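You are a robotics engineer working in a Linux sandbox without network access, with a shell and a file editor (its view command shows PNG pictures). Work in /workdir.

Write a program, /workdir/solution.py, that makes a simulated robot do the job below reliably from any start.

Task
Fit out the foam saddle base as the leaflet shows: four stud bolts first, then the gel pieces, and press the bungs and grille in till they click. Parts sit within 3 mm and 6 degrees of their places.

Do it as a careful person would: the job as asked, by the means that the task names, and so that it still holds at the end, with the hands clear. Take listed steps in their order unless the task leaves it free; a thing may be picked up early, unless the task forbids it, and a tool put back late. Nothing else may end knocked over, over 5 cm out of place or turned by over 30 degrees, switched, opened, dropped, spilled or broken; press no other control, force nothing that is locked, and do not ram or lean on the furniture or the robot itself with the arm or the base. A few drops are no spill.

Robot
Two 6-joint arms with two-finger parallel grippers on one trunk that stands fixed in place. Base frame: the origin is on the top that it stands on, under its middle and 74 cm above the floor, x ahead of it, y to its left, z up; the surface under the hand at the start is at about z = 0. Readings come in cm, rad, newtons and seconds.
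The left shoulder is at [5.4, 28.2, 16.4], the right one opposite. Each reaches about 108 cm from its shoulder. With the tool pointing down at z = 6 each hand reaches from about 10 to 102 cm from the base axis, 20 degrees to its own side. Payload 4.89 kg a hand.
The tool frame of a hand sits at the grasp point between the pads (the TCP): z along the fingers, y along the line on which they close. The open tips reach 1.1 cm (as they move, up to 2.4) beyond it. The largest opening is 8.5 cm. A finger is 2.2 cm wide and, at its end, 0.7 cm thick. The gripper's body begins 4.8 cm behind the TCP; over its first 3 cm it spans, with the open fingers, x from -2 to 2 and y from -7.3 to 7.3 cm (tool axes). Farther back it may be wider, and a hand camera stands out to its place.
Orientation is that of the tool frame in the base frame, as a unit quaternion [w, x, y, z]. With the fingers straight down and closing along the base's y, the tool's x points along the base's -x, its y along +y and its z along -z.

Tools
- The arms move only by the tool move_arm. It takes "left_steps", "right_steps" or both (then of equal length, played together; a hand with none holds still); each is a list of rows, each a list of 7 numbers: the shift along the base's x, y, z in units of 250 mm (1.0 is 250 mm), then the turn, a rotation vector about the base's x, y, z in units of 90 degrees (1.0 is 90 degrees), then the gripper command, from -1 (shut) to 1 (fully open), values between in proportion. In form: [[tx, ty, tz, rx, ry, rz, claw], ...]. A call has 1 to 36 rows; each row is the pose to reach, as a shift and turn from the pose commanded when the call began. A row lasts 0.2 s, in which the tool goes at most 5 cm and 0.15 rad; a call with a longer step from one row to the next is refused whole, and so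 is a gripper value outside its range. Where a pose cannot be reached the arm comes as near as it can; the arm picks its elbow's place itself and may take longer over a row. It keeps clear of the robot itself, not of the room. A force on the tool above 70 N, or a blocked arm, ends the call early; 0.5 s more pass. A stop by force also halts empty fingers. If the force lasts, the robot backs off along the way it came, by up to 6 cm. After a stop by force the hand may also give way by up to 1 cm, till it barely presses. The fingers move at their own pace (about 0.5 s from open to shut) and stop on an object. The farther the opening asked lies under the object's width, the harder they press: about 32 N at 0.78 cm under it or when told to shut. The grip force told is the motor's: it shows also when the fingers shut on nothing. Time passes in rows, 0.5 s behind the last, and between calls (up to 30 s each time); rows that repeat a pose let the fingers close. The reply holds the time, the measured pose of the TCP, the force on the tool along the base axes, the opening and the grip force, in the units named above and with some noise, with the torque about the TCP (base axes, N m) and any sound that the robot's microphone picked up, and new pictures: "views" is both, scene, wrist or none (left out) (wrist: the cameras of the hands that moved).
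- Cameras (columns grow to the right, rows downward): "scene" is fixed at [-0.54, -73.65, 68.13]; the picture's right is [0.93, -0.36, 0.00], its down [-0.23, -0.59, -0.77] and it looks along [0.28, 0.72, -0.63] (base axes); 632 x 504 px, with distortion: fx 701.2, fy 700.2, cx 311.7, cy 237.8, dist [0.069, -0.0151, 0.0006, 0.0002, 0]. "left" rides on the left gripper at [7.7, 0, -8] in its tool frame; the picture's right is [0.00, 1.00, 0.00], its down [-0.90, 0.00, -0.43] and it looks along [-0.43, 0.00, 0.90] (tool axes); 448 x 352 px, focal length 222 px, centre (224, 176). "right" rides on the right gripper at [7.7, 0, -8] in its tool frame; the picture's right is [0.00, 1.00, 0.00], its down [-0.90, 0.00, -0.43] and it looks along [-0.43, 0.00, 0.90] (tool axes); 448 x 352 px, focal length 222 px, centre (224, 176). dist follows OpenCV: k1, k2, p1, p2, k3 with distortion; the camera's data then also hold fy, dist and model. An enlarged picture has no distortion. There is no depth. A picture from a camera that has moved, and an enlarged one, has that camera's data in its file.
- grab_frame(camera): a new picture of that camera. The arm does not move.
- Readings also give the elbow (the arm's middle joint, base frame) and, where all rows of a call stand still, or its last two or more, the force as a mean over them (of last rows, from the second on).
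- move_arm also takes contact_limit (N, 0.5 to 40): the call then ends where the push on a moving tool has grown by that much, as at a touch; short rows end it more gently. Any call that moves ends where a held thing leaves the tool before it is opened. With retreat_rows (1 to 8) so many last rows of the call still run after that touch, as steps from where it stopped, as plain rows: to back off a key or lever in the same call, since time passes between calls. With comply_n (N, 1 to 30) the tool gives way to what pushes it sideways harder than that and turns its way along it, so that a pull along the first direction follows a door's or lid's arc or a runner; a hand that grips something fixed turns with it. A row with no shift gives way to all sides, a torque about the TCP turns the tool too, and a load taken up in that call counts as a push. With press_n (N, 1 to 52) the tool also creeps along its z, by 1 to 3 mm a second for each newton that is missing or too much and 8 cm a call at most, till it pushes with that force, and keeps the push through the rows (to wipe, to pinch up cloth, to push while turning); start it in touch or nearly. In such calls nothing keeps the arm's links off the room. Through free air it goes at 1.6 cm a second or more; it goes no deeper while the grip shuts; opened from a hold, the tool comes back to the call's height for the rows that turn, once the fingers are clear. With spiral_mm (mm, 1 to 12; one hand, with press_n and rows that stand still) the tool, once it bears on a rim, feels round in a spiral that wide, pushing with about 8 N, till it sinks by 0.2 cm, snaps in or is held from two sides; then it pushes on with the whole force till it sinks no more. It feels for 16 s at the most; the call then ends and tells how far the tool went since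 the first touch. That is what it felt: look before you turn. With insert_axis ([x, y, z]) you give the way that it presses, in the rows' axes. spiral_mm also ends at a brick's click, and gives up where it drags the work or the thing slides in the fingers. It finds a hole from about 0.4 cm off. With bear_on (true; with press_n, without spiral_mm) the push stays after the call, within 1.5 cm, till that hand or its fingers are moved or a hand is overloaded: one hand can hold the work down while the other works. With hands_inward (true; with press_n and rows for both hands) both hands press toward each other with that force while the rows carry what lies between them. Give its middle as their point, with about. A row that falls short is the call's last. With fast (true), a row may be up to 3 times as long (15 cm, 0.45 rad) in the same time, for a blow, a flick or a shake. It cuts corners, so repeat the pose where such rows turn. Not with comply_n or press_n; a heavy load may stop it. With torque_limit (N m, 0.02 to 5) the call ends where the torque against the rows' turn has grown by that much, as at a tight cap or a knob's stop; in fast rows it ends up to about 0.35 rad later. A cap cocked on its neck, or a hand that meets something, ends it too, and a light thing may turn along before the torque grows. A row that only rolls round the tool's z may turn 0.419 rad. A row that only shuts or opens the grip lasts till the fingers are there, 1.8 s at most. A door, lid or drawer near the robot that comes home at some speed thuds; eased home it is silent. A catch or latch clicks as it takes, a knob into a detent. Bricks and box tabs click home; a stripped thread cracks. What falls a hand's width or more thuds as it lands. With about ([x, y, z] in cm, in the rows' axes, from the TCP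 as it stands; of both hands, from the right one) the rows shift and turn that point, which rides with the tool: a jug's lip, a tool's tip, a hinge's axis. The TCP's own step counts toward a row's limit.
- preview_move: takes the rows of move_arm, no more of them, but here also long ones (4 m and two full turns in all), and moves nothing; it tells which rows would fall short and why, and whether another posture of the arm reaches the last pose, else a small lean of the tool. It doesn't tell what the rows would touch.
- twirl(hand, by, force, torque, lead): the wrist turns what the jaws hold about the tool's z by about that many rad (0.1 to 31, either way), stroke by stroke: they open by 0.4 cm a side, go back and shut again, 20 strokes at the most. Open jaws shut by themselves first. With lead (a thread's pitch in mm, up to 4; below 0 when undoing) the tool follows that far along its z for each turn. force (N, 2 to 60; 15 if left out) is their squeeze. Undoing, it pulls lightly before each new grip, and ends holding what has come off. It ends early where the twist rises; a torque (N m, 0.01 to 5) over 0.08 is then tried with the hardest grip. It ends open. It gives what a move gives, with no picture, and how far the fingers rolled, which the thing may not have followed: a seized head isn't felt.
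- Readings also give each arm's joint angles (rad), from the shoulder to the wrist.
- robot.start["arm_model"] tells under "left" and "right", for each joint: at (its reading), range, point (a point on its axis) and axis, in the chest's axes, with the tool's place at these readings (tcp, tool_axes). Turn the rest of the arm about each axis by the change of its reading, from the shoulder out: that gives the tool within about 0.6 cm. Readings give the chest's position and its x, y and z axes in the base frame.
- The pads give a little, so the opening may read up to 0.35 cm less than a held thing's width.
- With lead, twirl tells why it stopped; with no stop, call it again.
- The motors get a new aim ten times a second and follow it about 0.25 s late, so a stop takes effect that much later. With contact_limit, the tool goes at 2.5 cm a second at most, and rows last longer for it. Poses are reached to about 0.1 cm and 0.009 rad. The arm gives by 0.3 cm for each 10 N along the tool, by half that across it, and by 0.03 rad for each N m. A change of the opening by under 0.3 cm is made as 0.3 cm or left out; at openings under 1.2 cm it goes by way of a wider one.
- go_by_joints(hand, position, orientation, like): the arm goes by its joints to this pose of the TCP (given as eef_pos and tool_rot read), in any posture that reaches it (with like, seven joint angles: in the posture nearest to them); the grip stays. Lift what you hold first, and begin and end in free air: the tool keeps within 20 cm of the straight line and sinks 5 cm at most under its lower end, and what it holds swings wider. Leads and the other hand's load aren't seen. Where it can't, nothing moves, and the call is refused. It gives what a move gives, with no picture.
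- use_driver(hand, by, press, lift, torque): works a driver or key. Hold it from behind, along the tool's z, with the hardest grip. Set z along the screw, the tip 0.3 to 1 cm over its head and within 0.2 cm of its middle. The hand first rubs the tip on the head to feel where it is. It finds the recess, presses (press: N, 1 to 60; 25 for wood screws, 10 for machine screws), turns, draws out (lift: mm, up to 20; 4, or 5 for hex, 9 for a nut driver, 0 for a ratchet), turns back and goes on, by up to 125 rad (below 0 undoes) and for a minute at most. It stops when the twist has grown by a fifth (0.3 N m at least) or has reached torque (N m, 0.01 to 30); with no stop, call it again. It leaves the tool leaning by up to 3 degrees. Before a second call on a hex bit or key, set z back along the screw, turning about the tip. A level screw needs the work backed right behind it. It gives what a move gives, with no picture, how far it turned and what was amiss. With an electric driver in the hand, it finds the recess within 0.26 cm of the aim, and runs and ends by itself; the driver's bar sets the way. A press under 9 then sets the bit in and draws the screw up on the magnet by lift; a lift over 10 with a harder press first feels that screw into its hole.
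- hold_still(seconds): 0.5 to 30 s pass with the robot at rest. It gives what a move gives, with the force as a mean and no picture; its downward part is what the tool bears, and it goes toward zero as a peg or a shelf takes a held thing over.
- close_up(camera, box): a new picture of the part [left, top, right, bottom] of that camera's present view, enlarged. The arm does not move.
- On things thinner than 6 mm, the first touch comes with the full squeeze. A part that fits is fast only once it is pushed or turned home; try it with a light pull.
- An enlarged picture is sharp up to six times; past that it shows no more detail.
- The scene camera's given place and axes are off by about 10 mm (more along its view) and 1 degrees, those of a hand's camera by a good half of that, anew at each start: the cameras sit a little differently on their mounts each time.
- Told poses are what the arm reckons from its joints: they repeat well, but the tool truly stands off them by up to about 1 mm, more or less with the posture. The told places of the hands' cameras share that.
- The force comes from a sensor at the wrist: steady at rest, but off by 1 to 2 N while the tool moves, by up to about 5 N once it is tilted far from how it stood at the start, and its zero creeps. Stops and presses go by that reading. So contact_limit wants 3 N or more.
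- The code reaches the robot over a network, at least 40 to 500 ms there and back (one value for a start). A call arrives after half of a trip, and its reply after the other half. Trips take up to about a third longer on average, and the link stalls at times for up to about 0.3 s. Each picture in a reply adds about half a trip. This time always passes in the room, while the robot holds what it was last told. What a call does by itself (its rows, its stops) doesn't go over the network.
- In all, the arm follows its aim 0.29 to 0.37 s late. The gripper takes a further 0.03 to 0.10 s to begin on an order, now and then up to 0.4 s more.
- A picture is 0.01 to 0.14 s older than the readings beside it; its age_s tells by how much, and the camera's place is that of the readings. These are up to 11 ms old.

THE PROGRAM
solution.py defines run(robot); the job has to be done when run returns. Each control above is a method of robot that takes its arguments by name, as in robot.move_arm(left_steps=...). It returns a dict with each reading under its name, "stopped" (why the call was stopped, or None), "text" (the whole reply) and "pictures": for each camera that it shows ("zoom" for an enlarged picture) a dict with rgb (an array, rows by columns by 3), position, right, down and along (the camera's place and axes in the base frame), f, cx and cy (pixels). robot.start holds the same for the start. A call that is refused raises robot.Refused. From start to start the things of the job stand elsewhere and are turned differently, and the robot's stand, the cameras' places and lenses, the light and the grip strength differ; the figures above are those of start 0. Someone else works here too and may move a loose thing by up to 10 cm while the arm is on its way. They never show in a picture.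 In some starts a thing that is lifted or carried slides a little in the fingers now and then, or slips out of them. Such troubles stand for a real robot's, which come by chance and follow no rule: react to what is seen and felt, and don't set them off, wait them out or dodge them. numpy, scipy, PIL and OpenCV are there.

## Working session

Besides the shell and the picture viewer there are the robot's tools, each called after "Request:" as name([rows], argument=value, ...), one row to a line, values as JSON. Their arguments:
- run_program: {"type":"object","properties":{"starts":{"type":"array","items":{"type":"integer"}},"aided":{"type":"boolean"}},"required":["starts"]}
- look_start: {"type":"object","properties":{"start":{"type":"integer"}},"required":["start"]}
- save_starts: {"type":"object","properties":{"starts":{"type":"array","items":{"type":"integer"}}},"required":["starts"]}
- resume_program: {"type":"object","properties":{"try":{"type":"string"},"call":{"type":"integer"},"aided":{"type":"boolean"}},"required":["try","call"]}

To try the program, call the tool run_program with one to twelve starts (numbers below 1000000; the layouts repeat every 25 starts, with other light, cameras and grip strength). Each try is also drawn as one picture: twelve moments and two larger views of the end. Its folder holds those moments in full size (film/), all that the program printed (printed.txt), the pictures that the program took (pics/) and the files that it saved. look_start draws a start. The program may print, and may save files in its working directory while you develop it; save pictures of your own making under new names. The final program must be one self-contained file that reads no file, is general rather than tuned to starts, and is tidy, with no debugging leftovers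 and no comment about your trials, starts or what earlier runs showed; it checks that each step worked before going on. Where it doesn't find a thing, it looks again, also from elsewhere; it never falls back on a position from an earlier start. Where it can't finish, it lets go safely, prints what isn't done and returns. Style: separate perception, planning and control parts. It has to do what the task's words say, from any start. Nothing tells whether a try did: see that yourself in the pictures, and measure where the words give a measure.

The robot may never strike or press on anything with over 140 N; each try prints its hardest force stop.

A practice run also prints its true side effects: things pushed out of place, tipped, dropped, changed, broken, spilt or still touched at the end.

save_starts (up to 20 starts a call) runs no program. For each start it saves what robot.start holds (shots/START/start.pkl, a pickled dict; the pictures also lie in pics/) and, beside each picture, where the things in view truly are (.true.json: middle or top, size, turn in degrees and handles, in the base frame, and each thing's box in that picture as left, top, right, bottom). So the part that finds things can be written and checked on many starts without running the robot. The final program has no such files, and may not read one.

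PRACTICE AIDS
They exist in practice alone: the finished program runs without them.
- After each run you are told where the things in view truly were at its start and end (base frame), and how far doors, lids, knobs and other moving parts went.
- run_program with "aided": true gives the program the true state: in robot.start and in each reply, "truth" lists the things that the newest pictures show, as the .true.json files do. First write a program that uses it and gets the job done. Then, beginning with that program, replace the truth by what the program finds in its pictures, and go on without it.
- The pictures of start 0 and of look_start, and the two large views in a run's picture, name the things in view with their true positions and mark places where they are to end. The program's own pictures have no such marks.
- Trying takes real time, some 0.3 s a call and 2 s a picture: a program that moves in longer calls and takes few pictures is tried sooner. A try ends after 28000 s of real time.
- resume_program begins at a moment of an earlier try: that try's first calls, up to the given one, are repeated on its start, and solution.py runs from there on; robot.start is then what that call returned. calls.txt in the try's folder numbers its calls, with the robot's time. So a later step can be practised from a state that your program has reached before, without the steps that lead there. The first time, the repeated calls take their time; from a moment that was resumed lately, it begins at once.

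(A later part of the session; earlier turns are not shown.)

```bash
cd /workdir && ls && ls dev dev/src runs | head -120 && wc -l dev/src/*
```

```text
dev
pics
runs
shots
solution.py
start0
view
dev:
build.sh
cal.pkl
ed.py
ev.sh
fake.py
fit1.py
fit2.py
fit3.py
geo.py
lg.py
lib0.py
mont.py
resume.sh
shape.py
spy.py
src
state.py
survey.py
t2.py
t3.py
t4.py
t5.py
t6.py
t7.py
t8.py
t9.py
t_cal.py
t_sv.py
tail_a.py
tail_b.py
tail_c.py
tail_d.py
tail_e.py
tail_p.py
tail_r.py
tail_s.py
x1.npy

dev/src:
00_head.py
10_models.py
15_terrain.py
20_picture.py
22_edges.py
24_saddle.py
26_parts.py
28_checks.py
30_motion.py
32_grasps.py
40_arm.py
50_bench.py
52_job.py

runs:
002_start1
004_start0
005_start11
006_start1
007_start1
007_start13
007_start17
007_start23
008_start11
008_start6
009_start11
009_start6
010_start11
010_start6
011_start1
011_start13
011_start17
011_start23
011_start43
011_start5
011_start59
011_start7
012_start0
013_start0
013_start2
013_start3
013_start4
014_start4
015_start2
016_start0
016_start13
016_start17
016_start2
016_start3
016_start4
017_start0
017_start1
017_start13
017_start18
017_start23
017_start4
018_start18
019_start105
019_start106
019_start107
019_start108
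019_start109
019_start110
019_start111
019_start112
019_start114
019_start115
019_start116
019_start18
020_start107
  130 dev/src/00_head.py
  160 dev/src/10_models.py
  112 dev/src/15_terrain.py
   68 dev/src/20_picture.py
  110 dev/src/22_edges.py
  128 dev/src/24_saddle.py
  259 dev/src/26_parts.py
   51 dev/src/28_checks.py
  146 dev/src/30_motion.py
  171 dev/src/32_grasps.py
  154 dev/src/40_arm.py
  197 dev/src/50_bench.py
  223 dev/src/52_job.py
 1909 total
```

```bash
cd /workdir && cat dev/build.sh dev/spy.py dev/tail_d.py dev/tail_s.py dev/tail_p.py dev/resume.sh dev/ev.sh
```

```text
#!/bin/bash
# usage: build.sh [tail.py]
cd /workdir; cat dev/src/*.py $@ > solution.py; python3 -c "import solution"
import pickle, time
np.set_printoptions(precision=2,suppress=True,linewidth=170)
NM={'stud bolt':BOLT,'large gel pad':PAD,'slim gel strip':STRIP,'orange bung':BUNG,'vent grille':GRILLE}
LOG=[]; TR={}
class Spy:
    def __init__(s,r): s.r=r; s.start=r.start; s.Refused=r.Refused; s.t=0; s.truth=None; s.n=0
    def __getattr__(s,n):
        def f(**k):
            r=getattr(s.r,n)(**k); s.last=r; s.n+=1; s.t=r.get('time_s',s.t); s.truth=r.get('truth') if n=='close_up' else s.truth
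            for t in r.get('truth') or []: TR[(t['name'],tuple(t['centre']))]=t
            return r
        return f
_look=Arm.look
def look(a,target,size,tag=None,**k):
    import sys
    p=_look(a,target,size); d=dict(a.robot.last['pictures']['zoom']); d['png']=cv2.imencode('.png',d.pop('rgb'))[1]; p.index=len(LOG)
    LOG.append(dict(tag=tag or sys._getframe(1).f_code.co_name,data=d,eye=a.camera.eye,mount=a.camera.mount,gain=a.camera.gain,width=a.width,hand=a.name,target=target,t=a.robot.t,truth=a.robot.last.get('truth'),**k)); return p
Arm.look=look

def _truth(kind,point):
    T=[t for t in (SPY.truth or []) if NM.get(t['name']) is kind]
    t=min(T,key=lambda t:norm(point-t['centre']),default=None)
    return 'none' if t is None else 'err%s tilt%s'%((point-t['centre']).round(2),t['tilt'])
EV=[]
def ev(*a): EV.append('%6.1f %3d '%(SPY.t,len(LOG)-1)+' '.join(map(str,a)))
def wrap_m(cls,name,after=None,before=None):
    f=getattr(cls,name) if cls else globals()[name]
    def g(*a,**k):
        if before: before(*a,**k)
        try: r=f(*a,**k)
        except Trouble as e:
            if not getattr(e,'told',0): ev('   !!',name,e); e.told=1
            raise
        if after: after(r,*a,**k)
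        return r
    if cls: setattr(cls,name,g)
    else: globals()[name]=g
def tilt(p): return int(round(np.degrees(angle_between(p[:3,2],Z))))
def note(**k): LOG[-1].update(k)
wrap_m(Fitter,'fit',before=lambda s:ev('==',s.seat.name))
wrap_m(Bench,'take_stock',lambda r,s,P,w:(note(stock=[p.index for p in P],saddle=s.saddle,fitted=len(s.fitted)),ev('stock',[(p.kind.name[-4:],*p.middle.round().astype(int).tolist(),tilt(p.pose),round(float(p.quality),2)) for p in s.loose if w(p.middle)])))
wrap_m(Bench,'search',lambda r,s,k,P,*a:note(kind=k.name,saddle=s.saddle,fitted=len(s.fitted),found=[(p.pose,p.quality) for p in r]))
wrap_m(Bench,'examine',lambda r,s,*a:ev('  examine',s.arm.name,r.middle.round(1),'tilt',tilt(r.pose),'q%.2f'%r.quality,_truth(r.kind,r.middle)))
wrap_m(Fitter,'pick',lambda r,s,*a:ev('  pick w%.2f lean%d cost%.2f'%(s.arm.width,np.degrees(lean_of(r.pose)),r.cost),'TURN'*(not r.fitting)))
def _held(r,p,k,hold):
    h=inv(p.tool)@r.pose; note(hold=hold,kind=k.name,pose=r.pose)
    ev('  held q%.2f'%r.quality,place(h,k.grip)-place(hold,k.grip),np.degrees(turn_vector(h[:3,:3]@hold[:3,:3].T)).round(1),_truth(k,r.middle))
wrap_m(None,'fit_held',_held)
wrap_m(Bench,'track_saddle',lambda r,s,*a:note(saddle=s.saddle,fitted=len(s.fitted)))
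wrap_m(None,'fit_saddle',lambda r,*a:LOG[-1].setdefault('sq',r[1]))
wrap_m(Fitter,'insert'); wrap_m(Fitter,'press'); wrap_m(Fitter,'set_down',lambda r,s,g:ev('  set down',s.bench.loose[-1].middle.round(1),tilt(s.bench.loose[-1].pose)))
def _seated(r,p,seat,sad):
    note(seat=SEATS.index(seat),saddle=sad); ev('  seated',r,_truth(seat.kind,seat.kind.middle(sad@seat.pose)))
wrap_m(None,'is_seated',_seated)
def _play(r,a,poses,**k):
    txt=a.reply['text']; heard=[l for l in txt.split('\n') if 'heard' in l or 'spiral_mm' in k and not l.startswith(('left','right','chest','time'))]
    if not r or heard: ev('     play','SPIRAL' if 'spiral_mm' in k else k,'dz%.2f'%(a.pose[2,3]-poses[-1][2,3]),'z%.2f'%a.pose[2,3],a.reading('wrist_force').round(),(a.reply['stopped'] or ('' if r else 'short'))[:50],*heard)
wrap_m(Arm,'play',_play)
PV=[0,0]
def _cf(r,a,way):
    PV[bool(r)]+=1
wrap_m(Arm,'can_follow',_cf)
SNAP={}
def _snap(f,n):
    b=f.bench; ev('  -- call',SPY.n)
    SNAP[SPY.n]=dict(cams=[(a.camera.mount.tolist(),a.camera.eye.tolist(),a.camera.gain.tolist()) for a in b.arms],arm=b.arms.index(b.arm),saddle=b.saddle.tolist(),fitted=[SEATS.index(s) for s in b.fitted],loose=[(KINDS.index(p.kind),p.pose.tolist(),float(p.quality)) for p in b.loose])
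wrap_m(Fitter,'attempt',before=_snap)
_run=run
def run(robot):
    global SPY
    SPY=Spy(robot); t=time.process_time()
    try: _run(SPY)
    finally:
        print('t %.0f cpu %.0f pics %d previews'%(SPY.t,time.process_time()-t,len(LOG)),PV)
        pickle.dump(SNAP,open('snap.pkl','wb')); pickle.dump(LOG,open('log.pkl','wb')); open('events.txt','w').write('\n'.join(EV)+'\n')
_bring=Fitter.bring
def bring(self,sighting,yaw):
    if getattr(self,'tossed',0) or RNG.random()>P_TOSS[KINDS.index(self.kind)]: return _bring(self,sighting,yaw)
    self.tossed=1; b=self.bench; arm=self.arm; flip=RNG.random()<P_FLIP[KINDS.index(self.kind)]; part=b.examine(sighting,yaw)
    if flip: self.grasp_choices=lambda arm,part:islice(grasps(arm.linkage,part,b.terrain(b.besides(part)),turning_holds(self.kind,(54,-54,44,-44))),10)
    try: g=self.pick(part)
    finally: self.__dict__.pop('grasp_choices',None)
    arm.travel([shifted(arm.aim,Z*APPROACH)],1); T=b.terrain()
    def goals():
        for _ in range(200):
            if flip:
                pitch=np.arctan2(g.hold[0,2],-g.hold[2,2]); R=turn(Z*RNG.uniform(0,6.3))@turn(-Y*np.sign(pitch)*np.radians(RNG.uniform(80,100)))@DOWN
                at=free_spots(T)[RNG.integers(6)]+Z*RNG.uniform(7,10)
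            else:
                R=turn(Z*RNG.uniform(-1,1))@arm.aim[:3,:3]
                at=place(b.saddle,np.r_[SADDLE_OUTLINE[RNG.integers(28)]*RNG.uniform(.75,1.1),RNG.uniform(2,3)+self.kind.height/2])
            p=frame(R,at-R@self.kind.middle(g.hold))
            if room_for_hand(p,hand_points(8.5),T,.8)>.5 and strain_at(arm.linkage,p,T)<1: yield p
    try: arm.go(goals(),T)
    except NoWay: return self.set_down(g)
    ev('  TOSS',flip,self.kind.middle(arm.pose@g.hold).round(1)); arm.unload(); arm.set_opening(8.5)
Fitter.bring=bring
ATTEMPTS=8
def _run(robot):
    global RNG
    RNG=np.random.default_rng(int(robot.start['pictures']['left']['rgb'].sum()))
    b=Bench(robot); b.prepare()
    for s in b.empty_seats:
        if SEATS.index(s) in SKIP: continue
        try: Fitter(b,s).fit()
        except Trouble as e: print('FAILED',e)
P_TOSS=[0,1,1,.5,1]; P_FLIP=[0,.6,.7,0,.5]; SKIP=range(4)
#!/bin/bash
# resume.sh RUN CALL [more tails]
cd /workdir; python3 -c "
import pickle; s=pickle.load(open('runs/$1/snap.pkl','rb'))[$2]; s['call']=$2; open('dev/state.py','w').write('STATE=%r\n'%s)"
shift; shift; dev/build.sh dev/spy.py dev/tail_d.py dev/state.py dev/tail_r.py $@
#!/bin/bash
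sed -e "s/{'contact_limit': \([0-9]*\)}/CL/; s/stopped in row/row/; s/(\(left\|right\) hand).*force on the.*//; s/{'press_n': \([0-9]*\)}/P\1/; s/  */ /g; s/\([0-9]\)\. /\1 /g" /workdir/runs/$1/events.txt | cut -c1-${2:-150}
```

```bash
cd /workdir && cat dev/src/00* dev/src/10* dev/src/15* dev/src/20*
```

```text
"""Fit out the foam saddle base: stud bolts, gel pads and strips, then bungs and grille.

Lengths are in cm, angles in rad, forces in N.  Poses are 4 x 4 matrices in the base frame.
The file has five parts: geometry, models, perception, planning and control.
"""
from contextlib import contextmanager, suppress
from dataclasses import dataclass, replace
from functools import lru_cache
from itertools import chain, islice, product

import cv2
import numpy as np
from numpy.linalg import inv, norm
from scipy.spatial.transform import Rotation

# ======================================================================================
# Geometry
# ======================================================================================

X, Y, Z = np.eye(3)
DOWN = np.diag([-1.0, 1.0, -1.0])  # the tool pointing down, camera toward the robot


def turn(vector):
    return cv2.Rodrigues(np.asarray(vector, float))[0]


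def turn_vector(rotation):
    return Rotation.from_matrix(rotation).as_rotvec()


def turn_between(a, b):
    """The shortest rotation that takes the unit vector a to b."""
    axis = np.cross(a, b)
    return turn(axis / max(norm(axis), 1e-9) * np.arctan2(norm(axis), a @ b))


def frame(rotation=np.eye(3), position=(0.0, 0.0, 0.0)):
    pose = np.eye(4)
    pose[:3, :3], pose[:3, 3] = rotation, position
    return pose


def flat(x, y, z, yaw=0.0):
    return frame(turn(Z * yaw), (x, y, z))


def shifted(pose, shift):
    return frame(pose[:3, :3], pose[:3, 3] + shift)


def nudged(pose, step):
    """The pose after a shift step[:3] and a turn step[3:], both in its own axes."""
    return pose @ frame(turn(step[3:]), step[:3])


def step_between(a, b):
    """The step for which nudged(a, step) is b."""
    change = inv(a) @ b
    return np.r_[change[:3, 3], turn_vector(change[:3, :3])]


def place(pose, points):
    return np.asarray(points, float) @ pose[:3, :3].T + pose[:3, 3]


def unit(vectors):
    return vectors / np.maximum(norm(vectors, axis=-1, keepdims=True), 1e-9)


def wrap(angle):
    return (angle + np.pi) % (2 * np.pi) - np.pi


def bearing(vector):
    return np.arctan2(vector[1], vector[0])


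def angle_between(a, b):
    return np.arccos(np.clip(a @ b, -1, 1))


def cheapest_first(ranked):
    """The options of these (cost, option) pairs in order, without the impossible ones."""
    return [option for cost, option in sorted(ranked, key=lambda pair: pair[0]) if cost < np.inf]


def egg(half_length, half_width, taper, corners):
    t = np.arange(corners) * 2 * np.pi / corners
    return np.c_[half_length * np.cos(t), half_width * np.sin(t) * (1 - taper * np.cos(t))]


def disc(radius, corners=32):
    return egg(radius, radius, 0, corners)


def stadium(length, width):
    t = np.linspace(-np.pi / 2, np.pi / 2, 9)
    end = np.c_[length - width + width * np.cos(t), width * np.sin(t)] / 2
    return np.r_[end, -end]


def rectangle(x0, x1, y0, y1):
    return np.array([[x0, y0], [x1, y0], [x1, y1], [x0, y1]], float)


def at_height(outline, z):
    return np.c_[outline, np.full(len(outline), z)]


def box_points(xs, ys, zs, pitch):
    """Points about `pitch` apart on the faces of a box."""
    spans = np.array([xs, ys, zs], float)
    axes = [np.linspace(a, b, int(np.ceil(abs(b - a) / pitch)) + 1) for a, b in spans]
    grid = np.stack(np.meshgrid(*axes), -1).reshape(-1, 3)
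    return grid[(np.isclose(grid, spans[:, 0]) | np.isclose(grid, spans[:, 1])).any(1)]


def along_loop(loop, spacing):
    """Evenly spaced points on a closed polygon, and its direction at each."""
    sides = np.roll(loop, -1, 0) - loop
    lengths = norm(sides, axis=1)
    ends = np.cumsum(lengths)
    count = int(ends[-1] / spacing) + 1
    at = (np.arange(count) + 0.5) / count * ends[-1]
    side = np.searchsorted(ends, at)
    direction = unit(sides[side])
    return loop[side] + direction * (at - ends[side] + lengths[side])[:, None], direction


# ======================================================================================
# Models: the kit, the work board and the hand
# ======================================================================================

@dataclass(eq=False)
class Kind:
    """A sort of part.  Its frame is in the middle of its underside, x along it, z up."""
    name: str
    colour: str
    length: float
    width: float
    height: float
    solids: list          # convex pieces, as corner points
    seatings: int         # ways round that it fits its seat; 0 if it is round
    grip: tuple           # the point that is to lie between the fingers
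    bites: tuple = (0.55, 0.2)   # how far the finger tips may reach past that point
    guided: float = 0.75  # its recess guides it from this far above its place
    catch: float = 0.0    # it stops this far above its place until it is pressed to a click
    marks: tuple = ()     # outlines that show on its top alone

    @property
    def size(self):
        return max(self.length, self.height)

    @property
    def corners(self):
        return np.vstack(self.solids)

    @property
    def core(self):
        """Points well inside it."""
        return np.vstack([0.6 * solid[::3] + 0.4 * solid.mean(0) for solid in self.solids])

    def middle(self, pose):
        return place(pose, Z * self.height / 2)


def prism(outline, profile):
    """Corners of a solid whose outline(inset) is stacked at the (height, inset) pairs."""
    return np.vstack([at_height(outline(inset), z) for z, inset in profile])


def pad_outline(inset):
    return egg(3.8 - inset, 2.5 - inset, 0.18, 20)


def strip_outline(inset):
    return stadium(5.3 - 2 * inset, 1.9 - 2 * inset)


def grille_outline(inset):
    return stadium(6.5 - 2 * inset, 2.1 - 2 * inset)


def bung_outline(inset):
    return disc(1.19 - inset)


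GEL_PROFILE = [(0, 0.14), (0.15, 0), (1.2, 0), (1.49, 0.12), (1.6, 0.4)]
BUNG_PROFILE = [(0, 0.14), (0.15, 0), (1.48, 0), (1.565, 0.035), (1.6, 0.12)]
GRILLE_PROFILE = [(0, 0.15), (0.15, 0), (1.56, 0), (1.6, 0.04)]
GRILLE_SLOTS = [at_height(rectangle(x - 0.14, x + 0.14, -0.59, 0.59), 1.6)
                for x in np.linspace(-2.11, 2.11, 8)]
SHANK_WIDTH, BOLT_REST_TILT = 0.596, 81   # the latter in degrees, when it lies
BOLT_HEAD = prism(disc, [(4.0, 0.86), (4.03, 0.893), (4.61, 0.893), (4.7, 0.8)])
BOLT_SHANK = prism(disc, [(0, 0.19), (0.1, SHANK_WIDTH / 2), (4.1, SHANK_WIDTH / 2)])

BOLT = Kind("stud bolt", "metal", 1.8, 1.8, 4.7, [BOLT_HEAD, BOLT_SHANK],
            seatings=0, grip=(0, 0, 4.35), guided=3.4)
PAD = Kind("large gel pad", "blue", 7.6, 5.0, 1.6, [prism(pad_outline, GEL_PROFILE)],
           seatings=1, grip=(-0.6, 0, 1.05))
STRIP = Kind("slim gel strip", "blue", 5.3, 1.9, 1.6, [prism(strip_outline, GEL_PROFILE)],
             seatings=2, grip=(0, 0, 1.05))
BUNG = Kind("bung", "orange", 2.38, 2.38, 1.6, [prism(bung_outline, BUNG_PROFILE)],
            seatings=0, grip=(0, 0, 1.35), bites=(0.3,), guided=0.2, catch=0.9)
GRILLE = Kind("grille", "black", 6.5, 2.1, 1.6, [prism(grille_outline, GRILLE_PROFILE)],
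              seatings=2, grip=(0, 0, 1.2), catch=0.1, marks=GRILLE_SLOTS)
KINDS = [BOLT, PAD, STRIP, BUNG, GRILLE]

# The saddle frame lies in the flat top of the base, with x toward its nose.  The board frame
# is where the saddle frame is as long as the base lies midway between the board's pegs.
SADDLE_TOP, BOARD_TOP = 7.5, 1.2                   # over the table
POCKET_DEPTH, BORE_DEPTH, PLAY = 1.0, 1.9, 0.07
BORE_RADIUS = 0.96
FOAM_TINT = np.array([1.176, 1.054, 0.77])


@dataclass(eq=False)
class Seat:
    """Where a part belongs, and the rim of its recess, in the saddle frame."""
    name: str
    kind: Kind
    pose: np.ndarray
    rim: np.ndarray

    def covers(self, other):
        return other is not self and other.kind is BOLT and norm((self.pose - other.pose)[:2, 3]) < 2


def bore(where, x, y):
    return Seat(f"{where} {BOLT.name}", BOLT, flat(x, y, -BORE_DEPTH - BOLT_HEAD[:, 2].min()),
                at_height(disc(BORE_RADIUS) + (x, y), -POCKET_DEPTH))


def pocket(where, kind, outline, x, y, degrees=0):
    pose = flat(x, y, -POCKET_DEPTH, np.radians(degrees))
    return Seat(f"{where} {kind.name}", kind, pose,
                place(pose, at_height(outline(-PLAY), POCKET_DEPTH)))


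SEATS = [  # in the order of the work
    bore("right", -7.2, -5.2), bore("left", -7.2, 5.2),
    bore("front nose", 11.2, 0), bore("rear nose", 7.0, 0),
    pocket("left", PAD, pad_outline, -6.2, 5.2), pocket("right", PAD, pad_outline, -6.2, -5.2),
    pocket("left", STRIP, strip_outline, 1.39, 3.7, -26),
    pocket("right", STRIP, strip_outline, 1.39, -3.7, 26),
    pocket("front", BUNG, bung_outline, 11.2, 0), pocket("rear", BUNG, bung_outline, 7.0, 0),
    pocket("vent", GRILLE, grille_outline, -3.9, 0)]

SADDLE_SIDE = np.array([(-12.3, 3.0), (-11.8, 6.0), (-10.5, 8.3), (-8.5, 9.9), (-6.0, 10.45),
                        (-3.5, 9.9), (-1.0, 8.7), (2.0, 6.8), (5.0, 5.2), (8.0, 4.3),
                        (11.0, 3.8), (13.0, 3.1), (14.2, 2.0), (14.75, 0.7)])
SADDLE_OUTLINE = np.r_[SADDLE_SIDE, SADDLE_SIDE[::-1] * (1, -1)]
BOARD_OUTLINE = rectangle(-15.5, 16.5, -31, 31)
RACK_OUTLINE, RACK_TOP = rectangle(-13.5, -3.5, 16.5, 26.5), 3.5
PEGS = [(x, side * y) for x, y in [(-11.6, 8.8), (-0.6, 9.6), (11.4, 4.6)] for side in (1, -1)]
PEG_RADIUS, PEG_TOP = 0.75, 4.6
LEAFLET_FOOT, LEAFLET_SLOPE, LEAFLET_TOP = 18.0, 1.75, 27.0
WALL_OUTLINE, WALL_TOP = rectangle(35, 50, -75, 75), 200.0
TABLE_MIDDLE = np.array([30.0, 2.0, SADDLE_TOP])
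OPEN_SPACE = 42.0   # up to this far ahead the hand is clear of the wall however it is turned

UPPER_ARM, FOREARM, WRIST_OFFSET, WRIST_LENGTH, HAND_LENGTH = 42.5, 39.2, 13.4, 10.0, 24.2
LINK_RADIUS, PLINTH_RADIUS, PLINTH_TOP = 6.5, 9.2, 28.0
TRUNK = [at_height(rectangle(-13, 8, -4.5, 4.5), 10), at_height(rectangle(-13, 0, -2.5, 2.5), 60)]
FULL_OPENING, FINGER_HALF_WIDTH = 8.5, 1.1
RELEASE = 0.8   # how much wider than a part the fingers open to let it go
CAMERA_TILT = np.radians(25.48)
CAMERA_MOUNT = frame(turn(-Y * CAMERA_TILT) @ turn(Z * np.pi / 2), (7.68, 0, -8.0))


def tip_reach(opening):
    """How far the finger tips stand beyond the TCP; they swing on parallel links."""
    return np.sqrt(5.75 ** 2 - (opening / 2 - 0.55) ** 2) - 3.3


def finger_boxes(opening):
    """The fingers as boxes (x span, y span, z span) in the tool frame, tips first."""
    tip, half = tip_reach(opening), opening / 2
    shapes = [(FINGER_HALF_WIDTH, half, half + 0.75, tip - 1.7, tip),
              (FINGER_HALF_WIDTH, half, half + 1.6, tip - 3.8, tip - 1.7),
              (2.0, half, min(half + 4.5, 7.3), -4.8, tip - 3.8),
              (2.0, 0, 7.3, -8.0, -4.8)]
    return [((-x, x), (side * y0, side * y1), (z0, z1))
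            for x, y0, y1, z0, z1 in shapes for side in (1, -1)]


BODY_BOXES = [((-4.2, 4.2), (-4.8, 4.8), (-29, -7.8)), ((4.2, 10.5), (-2.6, 2.6), (-14, -6.8))]


@dataclass(eq=False)
class Part:
    """A loose part as it was last seen."""
    kind: Kind
    pose: np.ndarray
    quality: float = 1.0

    @property
    def middle(self):
        return self.kind.middle(self.pose)

    @property
    def solids(self):
        return [place(self.pose, solid) for solid in self.kind.solids]

    @property
    def upright(self):
        return self.pose[2, 2] > 0.8

    def overlaps(self, other):
        mine, theirs = (place(p.pose, np.linspace((0, 0, 0.5), p.kind.grip, 5)) for p in (self, other))
        reach = 0.7 if self.kind is BOLT else 0.8 * self.kind.width
        return norm(mine[:, None] - theirs, axis=2).min() < reach or norm(mine[-1] - theirs[-1]) < 1.5


LEVELS = (SADDLE_TOP, SADDLE_TOP - POCKET_DEPTH, RACK_TOP, BOARD_TOP, 0.0)


class Terrain:
    """A height map of the table with the board, the saddle, the leaflet and given solids."""
    PITCH, CORNER, CELLS = 0.1, np.array([-50.0, -75.0]), (1500, 1000)

    def __init__(self, board, saddle, solids=()):
        self.board, self.to_board, self.saddle = board, inv(board), saddle
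        self.map = np.zeros(self.CELLS, np.float32)
        ahead = self.CORNER[0] + self.PITCH * np.arange(self.CELLS[1]) - LEAFLET_FOOT
        self.raise_to(rectangle(LEAFLET_FOOT, 50, -36, 36), 1.0)
        self.map *= np.clip(1 + ahead * LEAFLET_SLOPE, 0, LEAFLET_TOP).astype(np.float32)
        self.raise_to(WALL_OUTLINE, WALL_TOP)
        self.raise_to(BOARD_OUTLINE, BOARD_TOP)
        self.raise_to(RACK_OUTLINE, RACK_TOP)
        for peg in PEGS:
            self.raise_to(disc(PEG_RADIUS) + peg, PEG_TOP)
        crept = self.to_board @ saddle
        self.raise_to(place(crept, at_height(SADDLE_OUTLINE, 0)), SADDLE_TOP)
        for seat in SEATS:
            cv2.fillPoly(self.map, [self.cells(place(crept, seat.rim))], SADDLE_TOP - POCKET_DEPTH)
        for solid in solids:
            outline = cv2.convexHull(place(self.to_board, solid)[:, :2].astype(np.float32))
            self.raise_to(outline[:, 0], solid[:, 2].max())
        self.widened = {0: self.map}

    @classmethod
    def unseen(cls):
        """The table before it has been looked at: the leaflet might stand anywhere."""
        terrain = cls(np.eye(4), np.eye(4))
        terrain.map[:] = LEAFLET_TOP
        return terrain

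    def cells(self, local):
        cells = ((local[..., :2] - self.CORNER) / self.PITCH).round().astype(np.int32)
        return np.clip(cells, 0, np.array(self.CELLS[::-1], np.int32) - 1)

    def raise_to(self, outline, z):
        cells = self.cells(outline)
        (left, top), (right, bottom) = cells.min(0), cells.max(0) + 1
        patch = self.map[top:bottom, left:right]
        shape = cv2.fillPoly(np.zeros_like(patch), [cells - cells.min(0)], float(z))
        np.maximum(patch, shape, out=patch)

    def height(self, points, radius=0):
        """The greatest height within a radius of each point."""
        if radius not in self.widened:
            size = 2 * round(radius / self.PITCH) + 1
            brush = cv2.getStructuringElement(cv2.MORPH_ELLIPSE, (size, size))
            self.widened[radius] = cv2.dilate(self.map, brush)
        cells = self.cells(place(self.to_board, points))
        return self.widened[radius][cells[..., 1], cells[..., 0]]

    def clearance(self, points, radius=0):
        return (points[..., 2] - self.height(points, radius)).min()

    def bears(self, part):
        """Whether a part could rest where it seems to be: neither sunk in nor afloat."""
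        core = place(part.pose, part.kind.core)
        return ((core[:, 2] > self.height(core) - 0.1).mean() > 0.6
                and self.clearance(np.vstack(part.solids), 0.2) < 0.7)

    def hides(self, points, camera):
        """Which points cannot be seen from the camera's position."""
        steps = np.array([0.1, 0.7, 1.5, 2.5, 4, 6, 9, 13])[:, None, None]
        way = points + unit(camera - points) * steps
        return (way[..., 2] < self.height(way) - 0.25).any(0)

    def in_work_area(self, point):
        x, y, _ = place(self.to_board, point)
        return (-40 < x < LEAFLET_FOOT + (12 if abs(y) > 36 else 0.5) and abs(y) < 58
                and self.height(point) < SADDLE_TOP + 4)

    def levels_near(self, point):
        heights = self.height(point + at_height(np.r_[disc(1.5), disc(4)], 0))
        return [level for level in LEVELS if (abs(heights - level) < 0.05).any()]

    def under(self, picture, pixel, lift):
        """The point on a pixel's ray that lies `lift` over the terrain."""
        for level in LEVELS:
            point = picture.on_level(pixel, level + lift)[0]
            if self.height(point) > level - 0.05:
                break
        return point


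# ======================================================================================
# Perception
# ======================================================================================

def read_image(image, pixels):
    """Bilinear samples of an image at an (n, m, 2) array of pixel positions."""
    return cv2.remap(image, pixels.astype(np.float32), None, cv2.INTER_LINEAR,
                     borderMode=cv2.BORDER_REPLICATE)


class Camera:
    """What is known of a hand camera."""

    def __init__(self, mount):
        self.mount = mount        # its told pose on the tool
        self.eye = np.eye(4)      # its true pose, seen from the told one
        self.gain = np.ones(3)    # takes out its colour cast


class Picture:
    """A hand camera's picture with its geometry."""

    def __init__(self, data, camera, opening):
        axes = Rotation.from_matrix(np.c_[data["right"], data["down"], data["along"]])
        self.told = frame(axes.as_matrix(), data["position"])
        self.pose = self.told @ camera.eye
        self.tool = self.told @ inv(camera.mount)
        self.focal = data["f"]
        self.centre = np.array([data["cx"], data["cy"]]) - 0.5
        balanced = np.minimum(data["rgb"] * camera.gain, 255 * camera.gain.min())
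        self.rgb = cv2.GaussianBlur(np.float32(balanced), (0, 0), 0.8)
        self.size = np.array(self.rgb.shape[1::-1])
        boxes = [place(self.tool, list(product(*box))) for box in finger_boxes(opening)]
        self.fingers = self.cover(boxes, 2 + int(self.focal / 200))

    def project(self, points, camera=None):
        camera = self.pose if camera is None else camera
        local = (points - camera[:3, 3]) @ camera[:3, :3]
        return local[..., :2] / np.maximum(local[..., 2:], 0.1) * self.focal + self.centre

    def on_level(self, pixels, z):
        """Where the rays through these pixels meet the level z."""
        rays = at_height((np.atleast_2d(pixels) - self.centre) / self.focal, 1.0)
        rays = rays @ self.pose[:3, :3].T
        return self.pose[:3, 3] + rays * (z - self.pose[2, 3]) / np.minimum(rays[:, 2:], -0.05)

    def scale(self, point):
        """Pixels per cm at a point."""
        return self.focal / max((point - self.pose[:3, 3]) @ self.pose[:3, 2], 0.1)

    @property
    def table_scale(self):
        return self.focal * max(-self.pose[2, 2], 0.7) / max(self.pose[2, 3] - 2, 10)

    def cover(self, solids, margin=0):
        """Mask of what these convex solids cover."""
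        mask = np.zeros(self.rgb.shape[:2], np.uint8)
        for solid in solids:
            pixels = np.clip(self.project(solid), -9000, 9000).round().astype(np.int32)
            cv2.fillConvexPoly(mask, cv2.convexHull(pixels), 1)
        return cv2.dilate(mask, np.ones((2 * margin + 1,) * 2, np.uint8)).astype(bool)

    def shows(self, pixels, hidden):
        """Which pixel positions are inside the picture and outside the mask `hidden`."""
        column, row = np.moveaxis(np.clip(pixels, 0, self.size - 1).round().astype(int), -1, 0)
        return ((pixels > 3) & (pixels < self.size - 4)).all(-1) & ~hidden[row, column]
```

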